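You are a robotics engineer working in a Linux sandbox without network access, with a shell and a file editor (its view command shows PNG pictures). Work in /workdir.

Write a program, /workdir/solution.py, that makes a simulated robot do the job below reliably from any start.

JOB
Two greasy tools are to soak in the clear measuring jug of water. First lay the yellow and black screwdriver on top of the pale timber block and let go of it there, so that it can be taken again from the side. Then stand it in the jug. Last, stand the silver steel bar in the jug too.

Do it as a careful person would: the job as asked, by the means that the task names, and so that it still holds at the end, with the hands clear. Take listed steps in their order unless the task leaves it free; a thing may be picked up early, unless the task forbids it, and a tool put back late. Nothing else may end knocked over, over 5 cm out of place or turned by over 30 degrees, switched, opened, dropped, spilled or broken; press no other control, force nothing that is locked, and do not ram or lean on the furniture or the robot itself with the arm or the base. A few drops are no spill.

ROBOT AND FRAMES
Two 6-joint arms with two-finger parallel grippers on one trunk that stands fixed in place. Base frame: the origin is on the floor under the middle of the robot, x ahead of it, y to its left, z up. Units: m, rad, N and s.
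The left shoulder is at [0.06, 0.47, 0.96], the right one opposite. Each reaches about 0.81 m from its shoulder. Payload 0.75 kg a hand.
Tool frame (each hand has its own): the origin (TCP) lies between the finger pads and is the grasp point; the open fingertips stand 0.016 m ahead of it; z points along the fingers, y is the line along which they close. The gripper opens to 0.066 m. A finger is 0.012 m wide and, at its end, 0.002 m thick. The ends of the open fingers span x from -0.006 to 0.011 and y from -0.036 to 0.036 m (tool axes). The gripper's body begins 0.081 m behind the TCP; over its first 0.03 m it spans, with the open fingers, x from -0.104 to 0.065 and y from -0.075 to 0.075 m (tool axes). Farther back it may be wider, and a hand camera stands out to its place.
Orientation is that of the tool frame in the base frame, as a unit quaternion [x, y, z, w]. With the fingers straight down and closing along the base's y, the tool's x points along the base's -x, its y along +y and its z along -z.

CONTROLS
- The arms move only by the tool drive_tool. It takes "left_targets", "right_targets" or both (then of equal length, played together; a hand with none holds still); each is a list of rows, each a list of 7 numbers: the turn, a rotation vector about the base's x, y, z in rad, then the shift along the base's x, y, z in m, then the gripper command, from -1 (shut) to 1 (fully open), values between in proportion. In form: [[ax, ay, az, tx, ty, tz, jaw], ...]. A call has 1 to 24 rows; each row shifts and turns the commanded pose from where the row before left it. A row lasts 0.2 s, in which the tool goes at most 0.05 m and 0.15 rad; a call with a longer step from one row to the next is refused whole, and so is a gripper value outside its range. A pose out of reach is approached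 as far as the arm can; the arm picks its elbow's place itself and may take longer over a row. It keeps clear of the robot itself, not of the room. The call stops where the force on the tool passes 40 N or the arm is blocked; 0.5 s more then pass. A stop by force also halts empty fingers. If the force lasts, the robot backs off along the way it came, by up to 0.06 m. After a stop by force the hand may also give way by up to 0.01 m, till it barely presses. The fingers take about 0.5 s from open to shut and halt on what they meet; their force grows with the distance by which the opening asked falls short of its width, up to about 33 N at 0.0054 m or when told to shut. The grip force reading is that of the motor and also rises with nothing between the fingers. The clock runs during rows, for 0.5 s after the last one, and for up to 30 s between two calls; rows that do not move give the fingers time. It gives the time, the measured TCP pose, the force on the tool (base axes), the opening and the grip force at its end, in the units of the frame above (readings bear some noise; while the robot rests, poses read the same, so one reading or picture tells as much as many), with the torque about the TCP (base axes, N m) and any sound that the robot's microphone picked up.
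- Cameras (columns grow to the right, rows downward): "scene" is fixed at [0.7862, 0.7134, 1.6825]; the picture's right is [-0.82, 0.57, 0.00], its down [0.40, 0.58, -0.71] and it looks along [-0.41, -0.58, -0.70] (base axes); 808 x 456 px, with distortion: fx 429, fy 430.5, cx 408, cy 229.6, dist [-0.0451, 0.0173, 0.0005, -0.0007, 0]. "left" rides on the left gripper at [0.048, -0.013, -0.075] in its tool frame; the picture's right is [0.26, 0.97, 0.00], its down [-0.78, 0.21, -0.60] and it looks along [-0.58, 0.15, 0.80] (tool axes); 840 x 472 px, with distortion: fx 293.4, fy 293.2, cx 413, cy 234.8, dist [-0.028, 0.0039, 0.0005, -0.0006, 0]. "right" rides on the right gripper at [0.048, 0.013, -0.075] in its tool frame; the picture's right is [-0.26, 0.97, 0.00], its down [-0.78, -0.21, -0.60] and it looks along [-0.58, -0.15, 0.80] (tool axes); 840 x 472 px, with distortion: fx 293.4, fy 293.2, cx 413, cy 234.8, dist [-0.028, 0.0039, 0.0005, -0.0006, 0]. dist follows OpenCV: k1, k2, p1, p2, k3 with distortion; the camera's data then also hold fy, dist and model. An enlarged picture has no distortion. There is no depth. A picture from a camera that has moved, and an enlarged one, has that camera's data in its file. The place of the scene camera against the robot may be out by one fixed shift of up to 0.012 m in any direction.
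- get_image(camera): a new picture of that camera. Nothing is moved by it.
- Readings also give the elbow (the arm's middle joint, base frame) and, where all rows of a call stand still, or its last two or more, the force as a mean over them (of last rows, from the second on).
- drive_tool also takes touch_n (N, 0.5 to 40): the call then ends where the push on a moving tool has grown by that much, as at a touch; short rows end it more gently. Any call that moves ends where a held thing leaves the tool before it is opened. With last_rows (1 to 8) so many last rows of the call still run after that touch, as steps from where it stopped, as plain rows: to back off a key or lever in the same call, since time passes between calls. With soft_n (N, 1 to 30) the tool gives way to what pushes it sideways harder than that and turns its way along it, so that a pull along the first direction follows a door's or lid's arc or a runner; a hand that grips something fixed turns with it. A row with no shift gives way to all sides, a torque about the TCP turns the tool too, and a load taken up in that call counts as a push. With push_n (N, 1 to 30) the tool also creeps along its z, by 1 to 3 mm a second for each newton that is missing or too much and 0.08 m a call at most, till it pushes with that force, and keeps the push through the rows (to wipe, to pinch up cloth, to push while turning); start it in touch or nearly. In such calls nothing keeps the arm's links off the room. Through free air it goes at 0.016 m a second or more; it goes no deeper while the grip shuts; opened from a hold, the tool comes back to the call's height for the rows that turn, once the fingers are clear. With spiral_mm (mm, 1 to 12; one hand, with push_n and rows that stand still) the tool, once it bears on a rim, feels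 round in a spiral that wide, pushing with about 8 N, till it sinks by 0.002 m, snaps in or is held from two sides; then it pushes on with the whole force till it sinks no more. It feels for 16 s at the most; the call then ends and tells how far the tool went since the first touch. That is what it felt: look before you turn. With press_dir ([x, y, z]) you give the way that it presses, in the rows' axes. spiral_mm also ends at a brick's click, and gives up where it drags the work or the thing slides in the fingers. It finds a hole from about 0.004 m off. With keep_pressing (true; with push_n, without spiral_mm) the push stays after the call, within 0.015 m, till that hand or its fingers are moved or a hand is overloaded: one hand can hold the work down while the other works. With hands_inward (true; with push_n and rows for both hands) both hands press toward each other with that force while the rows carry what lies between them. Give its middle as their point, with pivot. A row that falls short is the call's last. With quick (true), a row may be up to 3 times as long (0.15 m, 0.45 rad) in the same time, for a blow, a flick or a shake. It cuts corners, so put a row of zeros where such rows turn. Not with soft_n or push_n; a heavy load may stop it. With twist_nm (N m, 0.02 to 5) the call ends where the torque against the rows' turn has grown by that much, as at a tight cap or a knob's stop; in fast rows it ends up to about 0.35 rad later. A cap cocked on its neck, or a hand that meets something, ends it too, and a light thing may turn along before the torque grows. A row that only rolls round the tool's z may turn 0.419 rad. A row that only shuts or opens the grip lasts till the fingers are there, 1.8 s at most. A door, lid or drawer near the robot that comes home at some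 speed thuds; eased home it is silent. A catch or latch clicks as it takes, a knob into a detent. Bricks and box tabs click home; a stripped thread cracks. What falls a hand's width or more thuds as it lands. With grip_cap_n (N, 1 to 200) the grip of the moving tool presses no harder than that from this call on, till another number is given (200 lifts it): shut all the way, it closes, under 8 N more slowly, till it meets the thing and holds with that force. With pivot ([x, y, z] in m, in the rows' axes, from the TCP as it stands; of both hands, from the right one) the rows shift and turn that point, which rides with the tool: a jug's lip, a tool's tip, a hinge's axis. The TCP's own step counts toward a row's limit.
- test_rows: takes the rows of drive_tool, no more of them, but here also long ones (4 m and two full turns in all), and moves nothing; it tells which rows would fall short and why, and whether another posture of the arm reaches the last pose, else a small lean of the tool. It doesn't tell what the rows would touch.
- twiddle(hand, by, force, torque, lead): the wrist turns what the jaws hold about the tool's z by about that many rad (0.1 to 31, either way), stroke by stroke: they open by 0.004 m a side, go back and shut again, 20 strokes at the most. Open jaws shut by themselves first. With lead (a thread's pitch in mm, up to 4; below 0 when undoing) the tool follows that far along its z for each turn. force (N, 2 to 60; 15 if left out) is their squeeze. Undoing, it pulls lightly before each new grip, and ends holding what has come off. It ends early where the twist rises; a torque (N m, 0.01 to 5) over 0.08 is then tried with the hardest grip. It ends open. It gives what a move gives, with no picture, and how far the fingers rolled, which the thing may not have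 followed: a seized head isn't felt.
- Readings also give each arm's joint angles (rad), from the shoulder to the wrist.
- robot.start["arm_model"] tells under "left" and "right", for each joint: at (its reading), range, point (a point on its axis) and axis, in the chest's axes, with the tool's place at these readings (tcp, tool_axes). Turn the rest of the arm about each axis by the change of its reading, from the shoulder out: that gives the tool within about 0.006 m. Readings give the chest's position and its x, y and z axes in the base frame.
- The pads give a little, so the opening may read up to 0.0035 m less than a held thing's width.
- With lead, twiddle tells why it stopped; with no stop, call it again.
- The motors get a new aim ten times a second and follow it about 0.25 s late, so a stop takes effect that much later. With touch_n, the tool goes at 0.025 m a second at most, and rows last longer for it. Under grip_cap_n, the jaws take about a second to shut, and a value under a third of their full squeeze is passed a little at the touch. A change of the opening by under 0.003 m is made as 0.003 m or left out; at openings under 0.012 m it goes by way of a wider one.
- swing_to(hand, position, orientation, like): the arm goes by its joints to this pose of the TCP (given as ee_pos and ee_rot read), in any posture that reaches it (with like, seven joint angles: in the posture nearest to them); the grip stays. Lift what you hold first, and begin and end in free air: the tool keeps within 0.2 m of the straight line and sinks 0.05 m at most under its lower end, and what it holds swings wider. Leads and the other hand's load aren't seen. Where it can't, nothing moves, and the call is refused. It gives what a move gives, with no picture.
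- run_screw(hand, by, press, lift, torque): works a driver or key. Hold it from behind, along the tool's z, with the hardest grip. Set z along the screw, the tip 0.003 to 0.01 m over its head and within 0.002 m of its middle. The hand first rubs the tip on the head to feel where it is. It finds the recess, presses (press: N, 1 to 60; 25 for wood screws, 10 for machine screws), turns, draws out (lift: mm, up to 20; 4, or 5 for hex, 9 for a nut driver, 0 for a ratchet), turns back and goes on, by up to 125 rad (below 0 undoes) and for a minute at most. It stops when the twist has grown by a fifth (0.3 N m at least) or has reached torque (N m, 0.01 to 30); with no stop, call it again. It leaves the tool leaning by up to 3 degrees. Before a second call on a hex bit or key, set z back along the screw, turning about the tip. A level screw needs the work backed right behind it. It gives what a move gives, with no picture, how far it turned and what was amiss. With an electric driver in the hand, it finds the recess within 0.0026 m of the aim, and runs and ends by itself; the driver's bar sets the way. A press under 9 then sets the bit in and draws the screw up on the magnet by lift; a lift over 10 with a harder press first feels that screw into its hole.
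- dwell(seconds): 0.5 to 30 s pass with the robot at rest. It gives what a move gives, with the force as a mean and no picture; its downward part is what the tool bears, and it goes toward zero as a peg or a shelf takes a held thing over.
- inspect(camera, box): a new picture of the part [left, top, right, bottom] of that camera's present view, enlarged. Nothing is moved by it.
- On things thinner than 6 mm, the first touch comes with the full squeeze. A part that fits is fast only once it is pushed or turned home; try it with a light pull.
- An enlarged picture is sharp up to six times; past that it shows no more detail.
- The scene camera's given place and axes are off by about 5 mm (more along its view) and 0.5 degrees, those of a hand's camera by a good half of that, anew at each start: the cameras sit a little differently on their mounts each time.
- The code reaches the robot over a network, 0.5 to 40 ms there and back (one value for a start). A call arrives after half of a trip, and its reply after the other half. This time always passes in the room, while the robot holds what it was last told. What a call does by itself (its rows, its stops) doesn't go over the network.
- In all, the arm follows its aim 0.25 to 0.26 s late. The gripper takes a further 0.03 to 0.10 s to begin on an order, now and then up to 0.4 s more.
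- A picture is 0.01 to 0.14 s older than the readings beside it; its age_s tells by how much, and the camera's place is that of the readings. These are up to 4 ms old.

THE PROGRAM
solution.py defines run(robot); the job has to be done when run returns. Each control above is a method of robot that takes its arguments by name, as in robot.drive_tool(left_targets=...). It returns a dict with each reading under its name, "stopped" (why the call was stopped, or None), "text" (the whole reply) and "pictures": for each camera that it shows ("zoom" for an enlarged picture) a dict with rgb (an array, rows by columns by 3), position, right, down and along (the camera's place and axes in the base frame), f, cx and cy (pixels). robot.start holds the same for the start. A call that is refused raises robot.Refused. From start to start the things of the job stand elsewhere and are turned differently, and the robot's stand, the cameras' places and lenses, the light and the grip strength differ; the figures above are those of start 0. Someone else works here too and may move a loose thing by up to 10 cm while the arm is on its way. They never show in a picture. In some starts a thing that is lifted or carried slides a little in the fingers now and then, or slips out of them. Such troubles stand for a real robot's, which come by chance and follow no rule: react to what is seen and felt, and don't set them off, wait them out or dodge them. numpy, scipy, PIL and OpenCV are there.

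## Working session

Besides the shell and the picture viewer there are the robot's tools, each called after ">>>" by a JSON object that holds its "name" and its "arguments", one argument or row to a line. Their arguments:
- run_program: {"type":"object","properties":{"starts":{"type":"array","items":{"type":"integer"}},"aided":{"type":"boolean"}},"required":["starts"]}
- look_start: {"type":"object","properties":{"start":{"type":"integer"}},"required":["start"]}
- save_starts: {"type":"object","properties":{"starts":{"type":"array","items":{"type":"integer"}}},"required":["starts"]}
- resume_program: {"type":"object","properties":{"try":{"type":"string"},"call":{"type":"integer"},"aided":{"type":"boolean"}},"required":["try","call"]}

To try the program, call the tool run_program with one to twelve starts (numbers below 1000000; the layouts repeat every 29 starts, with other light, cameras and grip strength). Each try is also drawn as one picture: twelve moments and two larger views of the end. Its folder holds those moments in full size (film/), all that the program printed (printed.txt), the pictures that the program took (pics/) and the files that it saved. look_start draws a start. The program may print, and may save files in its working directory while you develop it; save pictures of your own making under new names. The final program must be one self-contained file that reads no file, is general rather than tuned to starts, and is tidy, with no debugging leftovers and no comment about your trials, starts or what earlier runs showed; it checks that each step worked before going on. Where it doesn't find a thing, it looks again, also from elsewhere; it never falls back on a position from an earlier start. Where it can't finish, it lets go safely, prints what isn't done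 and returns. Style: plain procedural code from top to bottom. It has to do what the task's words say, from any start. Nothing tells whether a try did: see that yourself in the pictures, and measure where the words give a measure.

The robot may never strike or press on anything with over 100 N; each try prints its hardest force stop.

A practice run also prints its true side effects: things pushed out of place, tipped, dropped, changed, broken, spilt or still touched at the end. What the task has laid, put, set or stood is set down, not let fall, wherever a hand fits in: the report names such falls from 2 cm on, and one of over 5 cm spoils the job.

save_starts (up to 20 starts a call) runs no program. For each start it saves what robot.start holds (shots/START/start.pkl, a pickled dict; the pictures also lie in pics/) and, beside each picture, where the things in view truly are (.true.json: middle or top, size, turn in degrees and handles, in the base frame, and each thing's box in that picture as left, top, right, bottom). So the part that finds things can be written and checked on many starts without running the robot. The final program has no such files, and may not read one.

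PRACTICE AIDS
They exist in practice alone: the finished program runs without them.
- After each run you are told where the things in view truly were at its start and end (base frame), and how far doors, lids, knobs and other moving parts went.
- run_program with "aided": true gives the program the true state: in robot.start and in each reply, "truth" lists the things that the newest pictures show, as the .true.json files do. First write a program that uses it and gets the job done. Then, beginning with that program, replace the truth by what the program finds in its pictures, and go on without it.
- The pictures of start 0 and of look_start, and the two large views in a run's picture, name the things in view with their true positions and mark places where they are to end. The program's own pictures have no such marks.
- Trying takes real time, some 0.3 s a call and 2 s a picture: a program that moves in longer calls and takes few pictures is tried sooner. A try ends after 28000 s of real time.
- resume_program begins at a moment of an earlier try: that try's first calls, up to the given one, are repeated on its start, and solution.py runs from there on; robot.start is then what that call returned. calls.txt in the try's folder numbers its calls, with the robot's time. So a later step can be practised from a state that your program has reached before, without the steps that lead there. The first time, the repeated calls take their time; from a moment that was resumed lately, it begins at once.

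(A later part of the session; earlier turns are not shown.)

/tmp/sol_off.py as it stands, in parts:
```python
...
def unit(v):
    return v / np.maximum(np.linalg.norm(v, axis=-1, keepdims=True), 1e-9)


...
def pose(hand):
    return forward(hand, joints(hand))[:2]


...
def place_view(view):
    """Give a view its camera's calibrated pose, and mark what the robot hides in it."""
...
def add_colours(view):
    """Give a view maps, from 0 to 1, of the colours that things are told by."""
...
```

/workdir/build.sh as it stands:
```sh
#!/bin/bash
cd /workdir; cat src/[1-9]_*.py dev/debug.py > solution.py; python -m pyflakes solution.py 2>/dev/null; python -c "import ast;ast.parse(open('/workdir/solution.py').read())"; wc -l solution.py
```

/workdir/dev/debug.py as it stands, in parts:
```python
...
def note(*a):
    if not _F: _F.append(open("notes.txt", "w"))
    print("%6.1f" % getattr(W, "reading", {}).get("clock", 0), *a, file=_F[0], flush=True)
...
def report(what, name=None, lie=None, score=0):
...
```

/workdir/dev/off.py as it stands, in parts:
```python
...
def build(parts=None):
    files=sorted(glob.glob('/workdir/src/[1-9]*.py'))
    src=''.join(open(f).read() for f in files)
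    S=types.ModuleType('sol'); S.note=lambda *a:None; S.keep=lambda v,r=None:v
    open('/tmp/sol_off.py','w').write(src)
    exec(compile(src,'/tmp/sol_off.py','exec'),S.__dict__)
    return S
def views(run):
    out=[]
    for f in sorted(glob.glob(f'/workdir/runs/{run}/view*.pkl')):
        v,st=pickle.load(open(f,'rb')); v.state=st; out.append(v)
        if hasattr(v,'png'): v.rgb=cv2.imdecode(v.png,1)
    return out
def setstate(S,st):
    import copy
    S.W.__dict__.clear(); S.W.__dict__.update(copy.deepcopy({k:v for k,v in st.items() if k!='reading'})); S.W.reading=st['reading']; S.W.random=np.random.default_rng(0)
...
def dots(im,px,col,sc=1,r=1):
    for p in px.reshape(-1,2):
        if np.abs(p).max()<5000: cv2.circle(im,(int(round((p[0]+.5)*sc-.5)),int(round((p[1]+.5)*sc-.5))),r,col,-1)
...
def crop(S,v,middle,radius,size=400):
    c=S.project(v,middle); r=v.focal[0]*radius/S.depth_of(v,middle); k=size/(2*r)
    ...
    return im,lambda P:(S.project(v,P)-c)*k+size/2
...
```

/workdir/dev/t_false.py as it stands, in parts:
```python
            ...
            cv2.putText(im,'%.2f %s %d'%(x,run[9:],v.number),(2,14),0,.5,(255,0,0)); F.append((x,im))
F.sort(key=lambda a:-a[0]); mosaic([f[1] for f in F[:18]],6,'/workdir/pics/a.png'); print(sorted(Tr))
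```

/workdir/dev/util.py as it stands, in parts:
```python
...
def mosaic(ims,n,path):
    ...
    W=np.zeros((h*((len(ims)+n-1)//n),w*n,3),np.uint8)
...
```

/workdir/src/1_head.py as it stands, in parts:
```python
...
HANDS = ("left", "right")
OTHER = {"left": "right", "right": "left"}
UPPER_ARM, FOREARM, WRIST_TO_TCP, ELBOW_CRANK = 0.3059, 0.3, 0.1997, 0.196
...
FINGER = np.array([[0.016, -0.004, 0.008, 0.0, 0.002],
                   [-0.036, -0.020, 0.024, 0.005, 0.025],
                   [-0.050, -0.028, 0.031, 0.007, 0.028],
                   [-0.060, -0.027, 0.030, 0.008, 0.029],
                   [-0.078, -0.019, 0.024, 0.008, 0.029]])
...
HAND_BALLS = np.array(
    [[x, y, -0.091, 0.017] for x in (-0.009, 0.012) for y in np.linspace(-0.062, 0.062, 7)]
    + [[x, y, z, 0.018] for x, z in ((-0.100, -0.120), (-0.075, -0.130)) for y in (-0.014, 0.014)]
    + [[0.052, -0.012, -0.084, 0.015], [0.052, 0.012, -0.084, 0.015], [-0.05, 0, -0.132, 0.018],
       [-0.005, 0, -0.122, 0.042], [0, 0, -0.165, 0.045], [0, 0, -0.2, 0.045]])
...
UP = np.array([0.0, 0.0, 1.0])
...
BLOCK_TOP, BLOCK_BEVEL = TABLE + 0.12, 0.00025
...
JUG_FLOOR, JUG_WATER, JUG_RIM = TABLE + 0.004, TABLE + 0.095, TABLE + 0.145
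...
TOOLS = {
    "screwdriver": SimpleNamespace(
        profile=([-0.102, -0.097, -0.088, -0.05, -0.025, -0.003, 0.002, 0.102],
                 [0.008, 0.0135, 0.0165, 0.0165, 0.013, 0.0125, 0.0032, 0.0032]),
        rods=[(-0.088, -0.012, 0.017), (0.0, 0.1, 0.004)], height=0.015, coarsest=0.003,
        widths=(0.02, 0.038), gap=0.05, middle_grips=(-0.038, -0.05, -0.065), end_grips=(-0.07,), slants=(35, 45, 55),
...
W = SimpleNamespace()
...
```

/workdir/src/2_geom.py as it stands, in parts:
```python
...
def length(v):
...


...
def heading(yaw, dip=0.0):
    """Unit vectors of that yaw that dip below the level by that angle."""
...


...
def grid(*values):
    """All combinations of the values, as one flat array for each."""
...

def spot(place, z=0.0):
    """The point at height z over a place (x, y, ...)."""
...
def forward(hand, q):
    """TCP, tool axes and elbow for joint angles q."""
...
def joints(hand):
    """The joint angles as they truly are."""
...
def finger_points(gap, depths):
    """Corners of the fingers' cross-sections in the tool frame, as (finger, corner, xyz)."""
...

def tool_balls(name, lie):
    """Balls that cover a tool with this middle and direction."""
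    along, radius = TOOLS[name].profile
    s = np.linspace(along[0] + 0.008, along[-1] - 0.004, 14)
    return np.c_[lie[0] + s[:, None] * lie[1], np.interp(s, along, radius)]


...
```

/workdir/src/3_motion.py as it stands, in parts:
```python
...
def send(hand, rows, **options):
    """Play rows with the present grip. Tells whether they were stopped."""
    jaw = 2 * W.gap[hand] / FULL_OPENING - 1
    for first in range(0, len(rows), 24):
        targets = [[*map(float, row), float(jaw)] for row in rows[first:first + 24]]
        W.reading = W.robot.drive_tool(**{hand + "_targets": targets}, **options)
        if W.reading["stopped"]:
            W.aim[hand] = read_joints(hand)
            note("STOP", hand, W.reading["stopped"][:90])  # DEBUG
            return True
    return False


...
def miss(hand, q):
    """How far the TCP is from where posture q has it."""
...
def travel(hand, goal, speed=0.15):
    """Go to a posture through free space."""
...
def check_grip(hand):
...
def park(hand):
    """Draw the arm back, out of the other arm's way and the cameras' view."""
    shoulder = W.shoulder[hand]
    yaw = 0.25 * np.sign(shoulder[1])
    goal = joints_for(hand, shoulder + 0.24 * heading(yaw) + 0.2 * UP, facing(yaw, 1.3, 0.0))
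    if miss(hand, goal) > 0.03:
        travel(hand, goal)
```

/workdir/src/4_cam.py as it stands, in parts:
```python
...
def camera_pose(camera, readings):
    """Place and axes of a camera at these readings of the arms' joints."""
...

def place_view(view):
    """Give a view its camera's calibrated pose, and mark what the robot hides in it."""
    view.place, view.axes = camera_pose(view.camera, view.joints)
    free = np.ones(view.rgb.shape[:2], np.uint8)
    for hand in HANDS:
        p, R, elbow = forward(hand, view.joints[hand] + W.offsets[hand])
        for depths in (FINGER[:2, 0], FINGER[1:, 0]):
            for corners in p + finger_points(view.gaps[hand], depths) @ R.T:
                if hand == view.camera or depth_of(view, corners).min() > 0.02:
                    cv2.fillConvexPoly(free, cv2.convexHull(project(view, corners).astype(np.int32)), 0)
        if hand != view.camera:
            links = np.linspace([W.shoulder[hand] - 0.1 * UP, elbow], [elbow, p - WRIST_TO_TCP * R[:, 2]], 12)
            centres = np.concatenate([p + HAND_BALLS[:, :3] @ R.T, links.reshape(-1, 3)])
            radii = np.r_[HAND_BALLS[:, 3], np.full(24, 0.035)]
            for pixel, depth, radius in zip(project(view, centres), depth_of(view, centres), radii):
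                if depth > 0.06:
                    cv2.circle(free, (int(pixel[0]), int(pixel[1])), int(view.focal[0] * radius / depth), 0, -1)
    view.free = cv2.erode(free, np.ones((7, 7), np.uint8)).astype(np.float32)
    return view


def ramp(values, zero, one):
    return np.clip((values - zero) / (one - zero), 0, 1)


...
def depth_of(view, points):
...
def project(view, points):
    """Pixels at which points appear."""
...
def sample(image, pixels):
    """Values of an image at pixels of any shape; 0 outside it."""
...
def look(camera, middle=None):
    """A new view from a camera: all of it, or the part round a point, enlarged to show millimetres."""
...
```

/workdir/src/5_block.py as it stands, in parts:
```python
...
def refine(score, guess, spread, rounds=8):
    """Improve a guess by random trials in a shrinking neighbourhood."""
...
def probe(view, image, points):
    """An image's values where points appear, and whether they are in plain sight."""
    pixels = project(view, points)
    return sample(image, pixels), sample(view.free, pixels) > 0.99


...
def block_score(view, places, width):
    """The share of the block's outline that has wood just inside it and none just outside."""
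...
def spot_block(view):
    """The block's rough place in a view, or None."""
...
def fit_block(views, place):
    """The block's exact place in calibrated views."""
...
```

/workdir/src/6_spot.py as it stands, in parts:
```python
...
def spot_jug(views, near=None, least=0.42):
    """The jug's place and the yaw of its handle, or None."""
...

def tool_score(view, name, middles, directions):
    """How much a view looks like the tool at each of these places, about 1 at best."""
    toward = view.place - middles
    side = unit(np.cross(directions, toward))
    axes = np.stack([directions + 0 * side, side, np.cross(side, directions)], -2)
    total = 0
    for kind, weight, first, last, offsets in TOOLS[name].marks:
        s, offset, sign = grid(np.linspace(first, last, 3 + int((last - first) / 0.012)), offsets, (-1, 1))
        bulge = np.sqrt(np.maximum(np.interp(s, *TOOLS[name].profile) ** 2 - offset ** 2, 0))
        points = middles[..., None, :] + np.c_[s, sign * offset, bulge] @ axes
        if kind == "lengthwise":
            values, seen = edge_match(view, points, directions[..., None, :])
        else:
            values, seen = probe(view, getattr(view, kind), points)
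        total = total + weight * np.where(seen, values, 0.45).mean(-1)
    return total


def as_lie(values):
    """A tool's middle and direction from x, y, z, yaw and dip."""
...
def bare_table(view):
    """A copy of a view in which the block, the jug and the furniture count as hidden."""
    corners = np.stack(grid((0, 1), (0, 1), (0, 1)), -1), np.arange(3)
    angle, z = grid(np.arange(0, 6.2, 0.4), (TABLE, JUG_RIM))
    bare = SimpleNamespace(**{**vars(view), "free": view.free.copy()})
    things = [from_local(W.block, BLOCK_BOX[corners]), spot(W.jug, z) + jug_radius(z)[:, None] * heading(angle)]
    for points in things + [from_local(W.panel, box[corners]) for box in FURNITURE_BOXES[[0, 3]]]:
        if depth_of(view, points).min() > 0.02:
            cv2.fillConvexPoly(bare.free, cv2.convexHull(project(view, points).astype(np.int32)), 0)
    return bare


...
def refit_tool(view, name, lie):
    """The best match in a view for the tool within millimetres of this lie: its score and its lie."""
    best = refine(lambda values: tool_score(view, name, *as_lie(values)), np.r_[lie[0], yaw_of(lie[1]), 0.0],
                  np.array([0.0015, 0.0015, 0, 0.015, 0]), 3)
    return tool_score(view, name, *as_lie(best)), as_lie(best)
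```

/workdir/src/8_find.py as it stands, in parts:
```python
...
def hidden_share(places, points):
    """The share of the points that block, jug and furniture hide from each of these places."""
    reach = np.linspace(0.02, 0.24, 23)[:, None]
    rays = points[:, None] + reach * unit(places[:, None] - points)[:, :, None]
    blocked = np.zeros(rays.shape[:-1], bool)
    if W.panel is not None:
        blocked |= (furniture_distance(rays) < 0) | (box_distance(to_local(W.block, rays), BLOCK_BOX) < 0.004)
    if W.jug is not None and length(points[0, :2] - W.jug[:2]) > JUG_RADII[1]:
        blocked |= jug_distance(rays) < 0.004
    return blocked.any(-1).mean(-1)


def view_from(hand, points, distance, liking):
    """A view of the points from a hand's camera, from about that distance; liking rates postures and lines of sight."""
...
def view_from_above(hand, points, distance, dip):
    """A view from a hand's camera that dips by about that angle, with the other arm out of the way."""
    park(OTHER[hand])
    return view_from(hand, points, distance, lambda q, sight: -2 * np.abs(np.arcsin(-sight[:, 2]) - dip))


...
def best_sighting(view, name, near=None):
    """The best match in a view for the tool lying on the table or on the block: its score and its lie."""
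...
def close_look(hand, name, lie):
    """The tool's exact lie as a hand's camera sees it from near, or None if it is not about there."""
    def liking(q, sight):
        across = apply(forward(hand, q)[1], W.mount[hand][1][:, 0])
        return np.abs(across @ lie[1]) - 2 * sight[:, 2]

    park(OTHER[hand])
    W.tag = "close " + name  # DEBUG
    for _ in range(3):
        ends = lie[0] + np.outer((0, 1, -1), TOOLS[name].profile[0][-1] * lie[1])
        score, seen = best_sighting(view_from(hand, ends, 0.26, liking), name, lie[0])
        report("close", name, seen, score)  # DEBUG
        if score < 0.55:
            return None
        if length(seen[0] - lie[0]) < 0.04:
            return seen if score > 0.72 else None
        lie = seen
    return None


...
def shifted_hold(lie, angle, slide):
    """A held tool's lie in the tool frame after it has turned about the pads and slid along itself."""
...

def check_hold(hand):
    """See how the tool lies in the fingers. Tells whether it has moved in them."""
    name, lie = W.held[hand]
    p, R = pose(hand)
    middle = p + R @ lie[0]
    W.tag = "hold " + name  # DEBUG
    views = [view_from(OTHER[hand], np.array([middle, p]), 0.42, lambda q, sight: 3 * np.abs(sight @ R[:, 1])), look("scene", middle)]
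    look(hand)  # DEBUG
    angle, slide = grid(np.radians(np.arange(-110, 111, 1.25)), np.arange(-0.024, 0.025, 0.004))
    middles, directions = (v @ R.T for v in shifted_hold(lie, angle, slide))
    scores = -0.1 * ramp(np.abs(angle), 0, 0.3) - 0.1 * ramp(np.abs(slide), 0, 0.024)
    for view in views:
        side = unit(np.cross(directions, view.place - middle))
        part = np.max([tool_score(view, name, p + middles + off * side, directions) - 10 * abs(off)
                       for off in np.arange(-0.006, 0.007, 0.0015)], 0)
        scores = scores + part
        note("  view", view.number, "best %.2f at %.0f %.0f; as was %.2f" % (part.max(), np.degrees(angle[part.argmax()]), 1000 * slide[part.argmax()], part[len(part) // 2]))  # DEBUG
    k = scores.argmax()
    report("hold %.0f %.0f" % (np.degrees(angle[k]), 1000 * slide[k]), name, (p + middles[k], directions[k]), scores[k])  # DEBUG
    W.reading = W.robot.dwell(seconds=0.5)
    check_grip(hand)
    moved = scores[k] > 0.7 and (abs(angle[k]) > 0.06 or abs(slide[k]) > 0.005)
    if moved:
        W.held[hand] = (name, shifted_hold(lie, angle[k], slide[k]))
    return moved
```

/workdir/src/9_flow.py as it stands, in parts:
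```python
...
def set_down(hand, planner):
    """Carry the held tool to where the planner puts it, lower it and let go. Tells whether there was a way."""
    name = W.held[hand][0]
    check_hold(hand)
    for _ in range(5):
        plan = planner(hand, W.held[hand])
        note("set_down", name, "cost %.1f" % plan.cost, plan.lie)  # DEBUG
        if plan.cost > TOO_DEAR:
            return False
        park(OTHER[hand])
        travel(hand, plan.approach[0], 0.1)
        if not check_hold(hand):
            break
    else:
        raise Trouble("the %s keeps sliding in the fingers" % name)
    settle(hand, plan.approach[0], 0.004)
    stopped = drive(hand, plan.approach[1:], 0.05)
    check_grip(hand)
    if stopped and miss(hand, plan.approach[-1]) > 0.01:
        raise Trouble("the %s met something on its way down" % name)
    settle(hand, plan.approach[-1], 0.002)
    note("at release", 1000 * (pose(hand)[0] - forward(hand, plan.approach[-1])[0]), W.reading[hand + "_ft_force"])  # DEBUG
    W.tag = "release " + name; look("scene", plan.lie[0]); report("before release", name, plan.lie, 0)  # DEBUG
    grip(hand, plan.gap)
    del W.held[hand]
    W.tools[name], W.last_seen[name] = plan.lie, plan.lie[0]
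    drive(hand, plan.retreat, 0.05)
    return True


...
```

```bash
cd /workdir && grep -v travel runs/012_start0/notes.txt | cut -c1-230 | sed "s/'size': \[[^]]*\], //; s/, 'handles.*//"
```

```text
  57.5 panel [0.584 0.233 0.   ] 1.0
  57.5 jug [ 0.537 -0.025] [0.58]
  67.0 jug [ 0.536 -0.023] [0.67, 0.6]
  67.0 survey block [0.353 0.146 1.453] jug [ 0.536 -0.023  1.3  ] panel [0.584 0.233 0.   ]
  67.0   shift [-0.239 -3.732  0.   ] jug error [0.573 0.878] 0.4845133670070254
  71.7 sighting screwdriver #15 score 0.79 [0.507 0.439 0.875] [ 0.553 -0.833 -0.   ] ERR [1.8 2.2 0. ] yaw 6 {'tilt': 0, 'foot_top_z': [0.86, 0.891]
  75.1 close screwdriver #16 score 0.94 [0.508 0.436 0.875] [ 0.459 -0.888 -0.   ] ERR [ 3.  -1.6  0. ] yaw -1 {'tilt': 0, 'foot_top_z': [0.86, 0.891]
  75.1 take left screwdriver cost 0.0 (array([-0.036,  0.   ,  0.004]), array([-1., -0.,  0.]))
  78.7 pregrasp screwdriver #17 score 0.71 [0.506 0.438 0.875] [ 0.456 -0.89  -0.   ] ERR [1.1 0.7 0. ] yaw -1 {'tilt': 0, 'foot_top_z': [0.86, 0.891]
  85.2 at grasp [1.137 0.143 0.783] [13.6, -0.8, 9.5]
  86.3 gripped 0.0291 [-0.036 -0.     0.005] [-1.     0.     0.005] [6.1, -0.1, 6.3]
  95.2   view 19 best 0.45 at 0 0; as was 0.45
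  95.2   view 20 best 0.51 at 6 -4; as was 0.46
  95.2 hold 1 0 screwdriver #21 score 0.91 [0.507 0.436 0.908] [ 0.461 -0.887 -0.032] ERR [ 1.3 -1.7 -4.5] yaw 0 {'tilt': 1, 'foot_top_z': [0.895, 0.93]
  97.4 set_down screwdriver cost 54.1 (array([0.378, 0.173, 0.995]), array([ 0.229, -0.973, -0.   ]))
  99.6   view 22 best 0.50 at 1 0; as was 0.50
  99.6   view 23 best 0.50 at 6 -4; as was 0.44
  99.6 hold 2 0 screwdriver #24 score 0.97 [0.509 0.436 0.911] [ 0.46  -0.886 -0.051] ERR [ 2.7 -1.7 -2.9] yaw 0 {'tilt': 1, 'foot_top_z': [0.897, 0.931]
 101.9 set_down screwdriver cost 8.2 (array([0.492, 0.468, 0.875]), array([ 0.766,  0.643, -0.   ]))
 122.3   view 25 best 0.50 at 4 -4; as was 0.35
 122.3   view 26 best 0.23 at 50 20; as was 0.20
 122.3 hold 4 -4 screwdriver #27 score 0.67 [0.489 0.464 0.938] [ 0.765  0.64  -0.07 ] ERR [-2.  -2.8 -3.1] yaw -0 {'tilt': 2, 'foot_top_z': [0.923, 0.959]
 126.8 at release [ 0.529 -0.269  1.023] [2.6, 1.0, 5.5]
 126.8 before release screwdriver #28 score 0.00 [0.492 0.468 0.875] [ 0.766  0.643 -0.   ] ERR [ 3.5  0.3 -2. ] yaw 0 {'tilt': 2, 'foot_top_z': [0.859, 0.895]
 130.4 TROUBLE the screwdriver has to be gripped anew
 142.6 sighting screwdriver #29 score 0.95 [0.488 0.467 0.875] [ 0.775  0.632 -0.   ] ERR [ 0.6 -0.1  0. ] yaw -1 {'tilt': 0, 'foot_top_z': [0.86, 0.891]
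 148.0 close screwdriver #30 score 0.95 [0.491 0.467 0.875] [ 0.766  0.643 -0.   ] ERR [ 2.9 -0.1  0. ] yaw 0 {'tilt': 0, 'foot_top_z': [0.86, 0.891]
 148.0 take left screwdriver cost 0.0 (array([-0.036,  0.   ,  0.004]), array([-1.,  0.,  0.]))
 152.2 pregrasp screwdriver #31 score 0.77 [0.49  0.467 0.875] [ 0.772  0.635 -0.   ] ERR [ 2.7 -0.6  0. ] yaw -1 {'tilt': 0, 'foot_top_z': [0.86, 0.891]
 156.0 at grasp [-0.061 -0.428  0.541] [1.1, 0.6, 8.7]
 157.1 gripped 0.0291 [-0.036  0.     0.005] [-1.    -0.     0.006] [0.9, -0.9, 7.0]
 164.9   view 33 best 0.32 at -91 -24; as was 0.30
 164.9   view 34 best 0.21 at 51 24; as was 0.19
 164.9 hold 0 0 screwdriver #35 score 0.49 [0.491 0.468 0.912] [ 0.768  0.64  -0.008] ERR [ 1.  -2.4 -3.7] yaw -0 {'tilt': 2, 'foot_top_z': [0.899, 0.932]
 167.3 set_down screwdriver cost 11.1 (array([0.334, 0.179, 0.995]), array([-0.728, -0.685, -0.   ]))
 189.6   view 36 best 0.58 at 1 4; as was 0.49
 189.6   view 37 best 0.52 at 4 -8; as was 0.49
 189.6 hold 2 0 screwdriver #38 score 1.01 [0.335 0.181 1.061] [-0.717 -0.695 -0.049] ERR [ 1.4 -2.  -4.2] yaw 0 {'tilt': 10, 'foot_top_z': [1.047, 1.084]
 194.6 at release [ 0.317 -0.92  -0.28 ] [2.0, -0.3, 6.6]
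 194.6 before release screwdriver #39 score 0.00 [0.334 0.179 0.995] [-0.728 -0.685 -0.   ] ERR [-0.3 -0.6 -6. ] yaw -1 {'tilt': 10, 'foot_top_z': [0.982, 1.02]
 211.9 sighting screwdriver #40 score 0.85 [0.336 0.182 0.995] [-0.74  -0.672 -0.   ] ERR [1.6 4.8 0. ] yaw -1 {'tilt': 0, 'foot_top_z': [0.98, 1.011]
 217.6 close screwdriver #41 score 0.94 [0.337 0.181 0.995] [-0.725 -0.689 -0.   ] ERR [2.2 3.6 0. ] yaw 1 {'tilt': 0, 'foot_top_z': [0.98, 1.011]
 217.6 take left screwdriver cost 2.5 (array([-0.055,  0.   ,  0.044]), array([-0.819, -0.   ,  0.574]))
 233.9 pregrasp screwdriver #42 score 0.66 [0.339 0.182 0.995] [-0.737 -0.676 -0.   ] ERR [4.6 4.3 0. ] yaw -1 {'tilt': 0, 'foot_top_z': [0.98, 1.011]
 241.2 at grasp [ 0.376 -0.214  1.516] [-2.1, -0.2, 4.4]
 242.8 gripped 0.0314 [-0.055  0.     0.045] [-0.822  0.     0.569] [-8.3, 3.7, 1.4]
 251.4   view 44 best 0.53 at 0 8; as was 0.51
 251.4   view 45 best 0.22 at -65 -24; as was 0.11
 251.4 hold 0 0 screwdriver #46 score 0.62 [0.335 0.181 1.029] [-0.73  -0.684  0.003] ERR [ 0.6  4.1 -2.6] yaw -2 {'tilt': 3, 'foot_top_z': [1.015, 1.049]
 254.1 set_down screwdriver cost 1.1 (array([0.544, 0.004, 0.961]), array([-0.256, -0.173, -0.951]))
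 276.0   view 47 best 0.62 at 4 4; as was 0.51
 276.0   view 48 best 0.48 at 4 4; as was 0.36
 276.0 hold 4 4 screwdriver #49 score 1.07 [0.523 0.015 1.123] [ 0.122 -0.393 -0.911] ERR [ 3.4 -5.7  1.7] yaw 6 {'tilt': 112, 'foot_top_z': [1.02, 1.223]
 278.6 set_down screwdriver cost 1.1 (array([ 0.551, -0.003,  0.96 ]), array([-0.26 , -0.201, -0.944]))
 288.4   view 50 best 0.62 at -1 -4; as was 0.61
 288.4   view 51 best 0.41 at -1 0; as was 0.36
 288.4 hold -1 0 screwdriver #52 score 1.01 [0.532 0.015 1.12 ] [ 0.028 -0.318 -0.948] ERR [ 3.5 -5.   2.2] yaw 8 {'tilt': 106, 'foot_top_z': [1.015, 1.222]
 296.6 at release [ 0.964  0.21  -0.229] [-21.3, 15.8, -6.3]
 296.6 before release screwdriver #53 score 0.00 [ 0.551 -0.003  0.96 ] [-0.26  -0.201 -0.944] ERR [13.   1.  -2.7] yaw 12 {'tilt': 90, 'foot_top_z': [0.86, 1.066]
 307.2 standing screwdriver #55 score 0.00 [ 0.551 -0.003  0.96 ] [-0.26  -0.201 -0.944] ERR [20.   4.   9.3] yaw -19 {'tilt': 117, 'foot_top_z': [0.853, 1.049]
 312.1 sighting bar #56 score 0.97 [ 0.423 -0.234  0.868] [-0.933  0.359 -0.   ] ERR [ 0.4 -0.6 -1. ] yaw -2 {'tilt': 0, 'foot_top_z': [0.86, 0.879]}
 316.5 close bar #57 score 1.02 [ 0.422 -0.234  0.868] [-0.947  0.321 -0.   ] ERR [-0.8 -0.5 -1. ] yaw 0 {'tilt': 0, 'foot_top_z': [0.86, 0.879]}
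 316.5 take right bar cost 4.9 (array([ 0.048, -0.   ,  0.043]), array([-0.848,  0.   , -0.53 ]))
 323.8 pregrasp bar #58 score 0.62 [ 0.421 -0.234  0.868] [-0.947  0.322 -0.   ] ERR [-1.3 -0.4 -1. ] yaw 0 {'tilt': 0, 'foot_top_z': [0.86, 0.879]}
 327.6 at grasp [ 0.014  0.102 -1.323] [0.3, 3.1, 5.7]
 328.8 gripped 0.0101 [ 0.049 -0.     0.042] [-0.849 -0.    -0.529] [-4.4, -3.0, 4.8]
 335.3   view 60 best 0.75 at 5 4; as was 0.64
 335.3   view 61 best 0.57 at 0 -4; as was 0.51
 335.3 hold 0 -4 bar #62 score 1.22 [ 0.425 -0.236  0.909] [-0.946  0.325  0.004] ERR [ 2.3 -2.9 -3. ] yaw 0 {'tilt': 0, 'foot_top_z': [0.903, 0.922]}
 338.9 set_down bar cost 4.5 (array([ 0.55 , -0.025,  0.931]), array([0.356, 0.266, 0.896]))
 354.7   view 63 best 0.58 at 2 0; as was 0.50
 354.7   view 64 best 0.61 at 2 -8; as was 0.55
 354.7 hold 1 -4 bar #65 score 1.13 [ 0.524 -0.034  1.1  ] [-0.024 -0.057  0.998] ERR [ 0.   0.8 -2.8] yaw 5 {'tilt': 95, 'foot_top_z': [1.027, 1.179]}
 362.9 at release [ 0.397  0.341 -0.505] [-13.4, -10.6, -3.1]
 362.9 before release bar #66 score 0.00 [ 0.55  -0.025  0.931] [0.356 0.266 0.896] ERR [ 15.9  12.2 -16.8] yaw -0 {'tilt': 78, 'foot_top_z': [0.873, 1.024]}
 376.1 standing bar #68 score 0.00 [ 0.55  -0.025  0.931] [0.356 0.266 0.896] ERR [ 9.9 -3.8  2.2] yaw -18 {'tilt': 55, 'foot_top_z': [0.862, 0.997]}
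```

View /workdir/runs/012_start0/film.png

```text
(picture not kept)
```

```bash
cd /workdir && cat >> dev/off.py <<'EOF'
def live(S,v):
    """set the state of the moment at which view v was taken"""
    setstate(S,v.state); S.add_colours(S.place_view(v)); return v
def outline(S,im,pr,v,name,lie,col=(255,0,0)):
    a,r=S.TOOLS[name].profile; s=np.linspace(a[0],a[-1],24); side=S.unit(np.cross(lie[1],v.place-lie[0]))
    for g in(-1,1): dots(im,pr(lie[0]+s[:,None]*lie[1]+g*np.interp(s,a,r)[:,None]*side),col)
EOF
cat > dev/v_hold.py <<'EOF'
from off import *
S=build(); W=S.W
ims=[]
for run in sys.argv[2:]:
  for v in views(run):
    if v.tag.startswith('hold') and eval(sys.argv[1]):
        live(S,v); hand=next(iter(W.held)); name,lie=W.held[hand]; p,R=S.pose(hand); lie=(p+R@lie[0],R@lie[1])
        im,pr=crop(S,v,lie[0],.13,320); outline(S,im,pr,v,name,lie); cv2.putText(im,'%d %s'%(v.number,v.camera),(3,15),0,.5,(0,255,0),2); ims.append(im)
mosaic(ims,6,'/workdir/pics/a.png')
EOF
cd dev; rm -f ../pics/a.png; python v_hold.py 'v.number>21' 012_start0
```

```text
(no output)
```

View /workdir/pics/a.png

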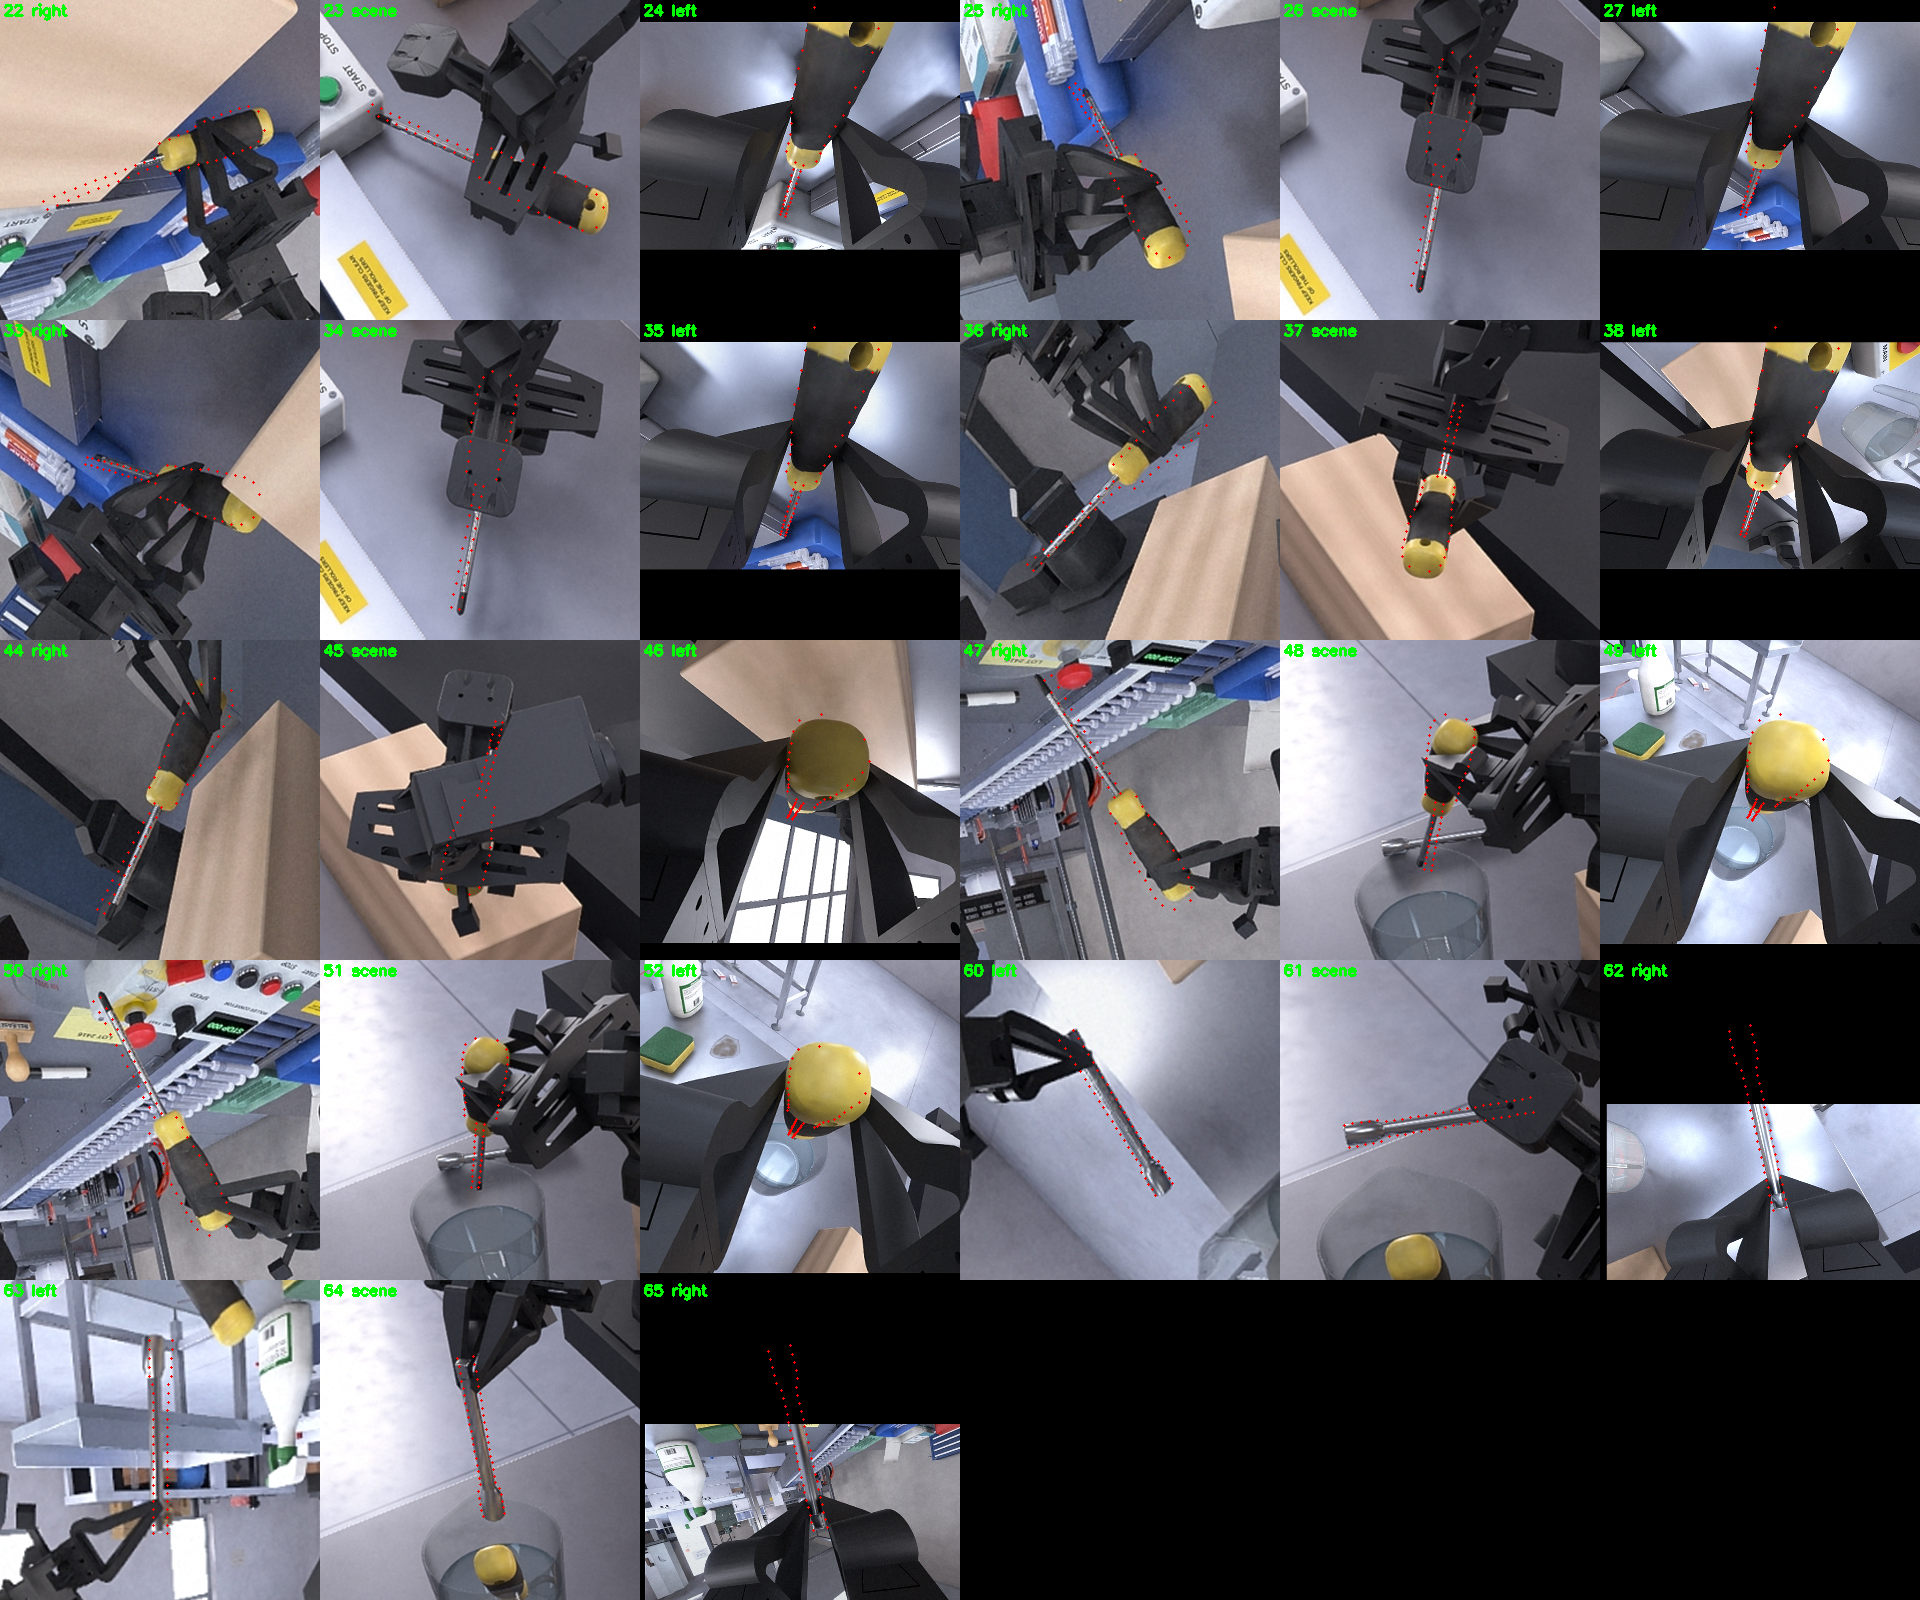

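```bash
cd /workdir && python - <<'EOF'
def sub(p,a,b,n=1):
    s=open(p).read(); assert s.count(a)>=1,(p,a); open(p,'w').write(s.replace(a,b))
def between(p,a,b,new):
    s=open(p).read(); i=s.index(a); j=s.index(b,i) if b else len(s); open(p,'w').write(s[:i]+new+s[j:])
open('dev/ed.py','w').write('''
def sub(p,a,b):
    p='/workdir/src/'+p; s=open(p).read(); assert s.count(a)>=1,(p,a); open(p,'w').write(s.replace(a,b))
def between(p,a,b,new):
    p='/workdir/src/'+p; s=open(p).read(); i=s.index(a); j=s.index(b,i) if b else len(s); open(p,'w').write(s[:i]+new+s[j:])
''')
between('src/4_cam.py','def place_view','def ramp','''def outline_of(view, corners):
    return cv2.convexHull(project(view, corners).astype(np.int32))


def place_view(view):
    """Give a view its camera's calibrated pose, and for each pixel the depth up to which the robot leaves it free."""
    view.place, view.axes = camera_pose(view.camera, view.joints)
    ring = heading(np.arange(0, 6.2, 0.52)) @ view.axes.T
    parts = []
    for hand in HANDS:
        p, R, elbow = forward(hand, view.joints[hand] + W.offsets[hand])
        for depths in (FINGER[:2, 0], FINGER[1:, 0]):
            parts += [corners for corners in p + finger_points(view.gaps[hand], depths) @ R.T
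                      if hand == view.camera or depth_of(view, corners).min() > 0.02]
        if hand != view.camera:
            links = np.linspace([W.shoulder[hand] - 0.1 * UP, elbow], [elbow, p - WRIST_TO_TCP * R[:, 2]], 12)
            centres = np.concatenate([p + HAND_BALLS[:, :3] @ R.T, links.reshape(-1, 3)])
            radii = np.r_[HAND_BALLS[:, 3], np.full(24, 0.035)]
            parts += [centre + radius * ring for centre, radius in zip(centres, radii) if depth_of(view, centre) > 0.06]
    free = np.full(view.rgb.shape[:2], 3, np.float32)
    for corners in sorted(parts, key=lambda part: -depth_of(view, part).min()):
        cv2.fillConvexPoly(free, outline_of(view, corners), depth_of(view, corners).min())
    view.free = cv2.erode(free, np.ones((7, 7), np.uint8), borderValue=0)
    return view


''')
sub('src/5_block.py',"sample(view.free, pixels) > 0.99","sample(view.free, pixels) > np.abs(depth_of(view, points))")
sub('src/6_spot.py',"cv2.convexHull(project(view, points).astype(np.int32)), 0)","outline_of(view, points), 0)")
sub('src/6_spot.py','''def tool_score(view, name, middles, directions):
    """How much a view looks like the tool at each of these places, about 1 at best."""''','''def tool_score(view, name, middles, directions, doubt=0.45):
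    """How much a view looks like the tool at each of these places, about 1 at best.

    Hidden marks that would speak against the tool count with the weight of the doubt.
    """''')
sub('src/6_spot.py',"np.where(seen, values, 0.45)","np.where(seen, values, 0.4 if weight > 0 else doubt)")
sub('src/6_spot.py','''    best = refine(lambda values: tool_score(view, name, *as_lie(values)), np.r_''','''    best = refine(lambda values: tool_score(view, name, *as_lie(values), 0.1), np.r_''')
sub('src/6_spot.py','''    return tool_score(view, name, *as_lie(best)), as_lie(best)''','''    return tool_score(view, name, *as_lie(best), 0.1), as_lie(best)''')
sub('src/3_motion.py',"    if miss(hand, goal) > 0.03:\n        travel","    if np.abs(joints(hand) - goal).max() > 0.12:\n        travel")
between('src/8_find.py','    reach = np.linspace(0.02, 0.24','    blocked = np.zeros','''    rays = points[:, None] + np.linspace(0.06, 1, 40)[:, None] * (places[:, None] - points)[:, :, None]
''')
between('src/8_find.py','def check_hold',None,'''def check_hold(hand):
    """See with all cameras how the tool lies in the fingers. Tells whether it has moved in them."""
    name, lie = W.held[hand]
    p, R = pose(hand)
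    points = p + middle_and_ends(name, lie) @ R.T
    W.tag = "hold " + name  # DEBUG
    views = [view_from(OTHER[hand], points, 0.42, lambda q, sight: 3 * np.abs(sight @ R[:, 1]) - 2 * sight[:, 2]),
             look("scene", points[0]), look(hand)]
    angle, slide = grid(np.radians(np.arange(-110, 111, 1.25)), np.arange(-0.024, 0.025, 0.004))
    middles, directions = (v @ R.T for v in shifted_hold(lie, angle, slide))
    scores = -0.2 * ramp(np.abs(angle), 0, 0.3) - 0.2 * ramp(np.abs(slide), 0, 0.024)
    for view in views:
        side = np.cross(directions, unit(view.place - p - middles))
        part = np.max([tool_score(view, name, p + middles + off * unit(side), directions, 0.1) - 10 * abs(off)
                       for off in np.arange(-0.006, 0.007, 0.0015)], 0)
        scores = scores + (part - 0.3) * ramp(length(side), 0.3, 0.6)
        note("  view", view.number, "best %.2f at %.0f %.0f; as was %.2f" % (part.max(), np.degrees(angle[part.argmax()]), 1000 * slide[part.argmax()], part[len(part) // 2]))  # DEBUG
    k = scores.argmax()
    report("hold %.0f %.0f" % (np.degrees(angle[k]), 1000 * slide[k]), name, (p + middles[k], directions[k]), scores[k])  # DEBUG
    moved = scores[k] > 0.1 and (abs(angle[k]) > 0.08 or abs(slide[k]) > 0.005)
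    if moved:
        W.held[hand] = (name, shifted_hold(lie, angle[k], slide[k]))
    park(OTHER[hand])
    check_grip(hand)
    return moved


def check_places():
    """See that the block and the jug are still where they were, else find them anew. Tells whether one has moved."""
    W.tag = "places"  # DEBUG
    block_view, jug_view = look("scene", spot(W.block, BLOCK_TOP)), look("scene", spot(W.jug, JUG_WATER))
    block, jug = spot_block(block_view), spot_jug([jug_view], W.jug)
    note("places", block, W.block, block_score(block_view, W.block, 0.008), jug, W.jug)  # DEBUG
    moved = False
    if block is not None and block_score(block_view, block, 0.008) > block_score(block_view, W.block, 0.008) + 0.15:
        W.block, moved = fit_block([block_view], block), True
    if jug is not None and length(jug[:2] - W.jug[:2]) > 0.008:
        W.jug, moved = jug, True
    if moved: print("block or jug moved")  # DEBUG
    return moved
''')
sub('src/8_find.py','''        ends = lie[0] + np.outer((0, 1, -1), TOOLS[name].profile[0][-1] * lie[1])
        score, seen = best_sighting(view_from(hand, ends, 0.26''','''        score, seen = best_sighting(view_from(hand, middle_and_ends(name, lie), 0.26''')
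sub('src/2_geom.py','def tool_balls','''def middle_and_ends(name, lie):
    return lie[0] + np.outer((0, 1, -1), TOOLS[name].profile[0][-1] * lie[1])


def tool_balls''')
sub('src/9_flow.py','''        park(OTHER[hand])
        travel(hand, plan.approach[0], 0.1)
        if not check_hold(hand):''','''        travel(hand, plan.approach[0], 0.1)
        if not (check_hold(hand) | check_places()):''')
sub('src/3_motion.py','''            note("STOP", hand, W.reading["stopped"][:90])  # DEBUG''','''            note("STOP", hand, W.reading["stopped"][:90], pose(hand)[0], W.reading[hand + "_ft_force"])  # DEBUG''')
EOF
./build.sh
cat > dev/notes.sh <<'EOF'
#!/bin/bash
# usage: notes.sh pattern rundirs...
pat=$1; shift
for r in "$@"; do echo "== $r"; grep -E "$pat" $r/notes.txt | sed "s/'size': \[[^]]*\], //; s/, 'handles.*//; s/'foot_top_z'://; s/array//g; s/  */ /g" | cut -c1-200; done
EOF
chmod +x dev/notes.sh
```

```text
1527 solution.py
```

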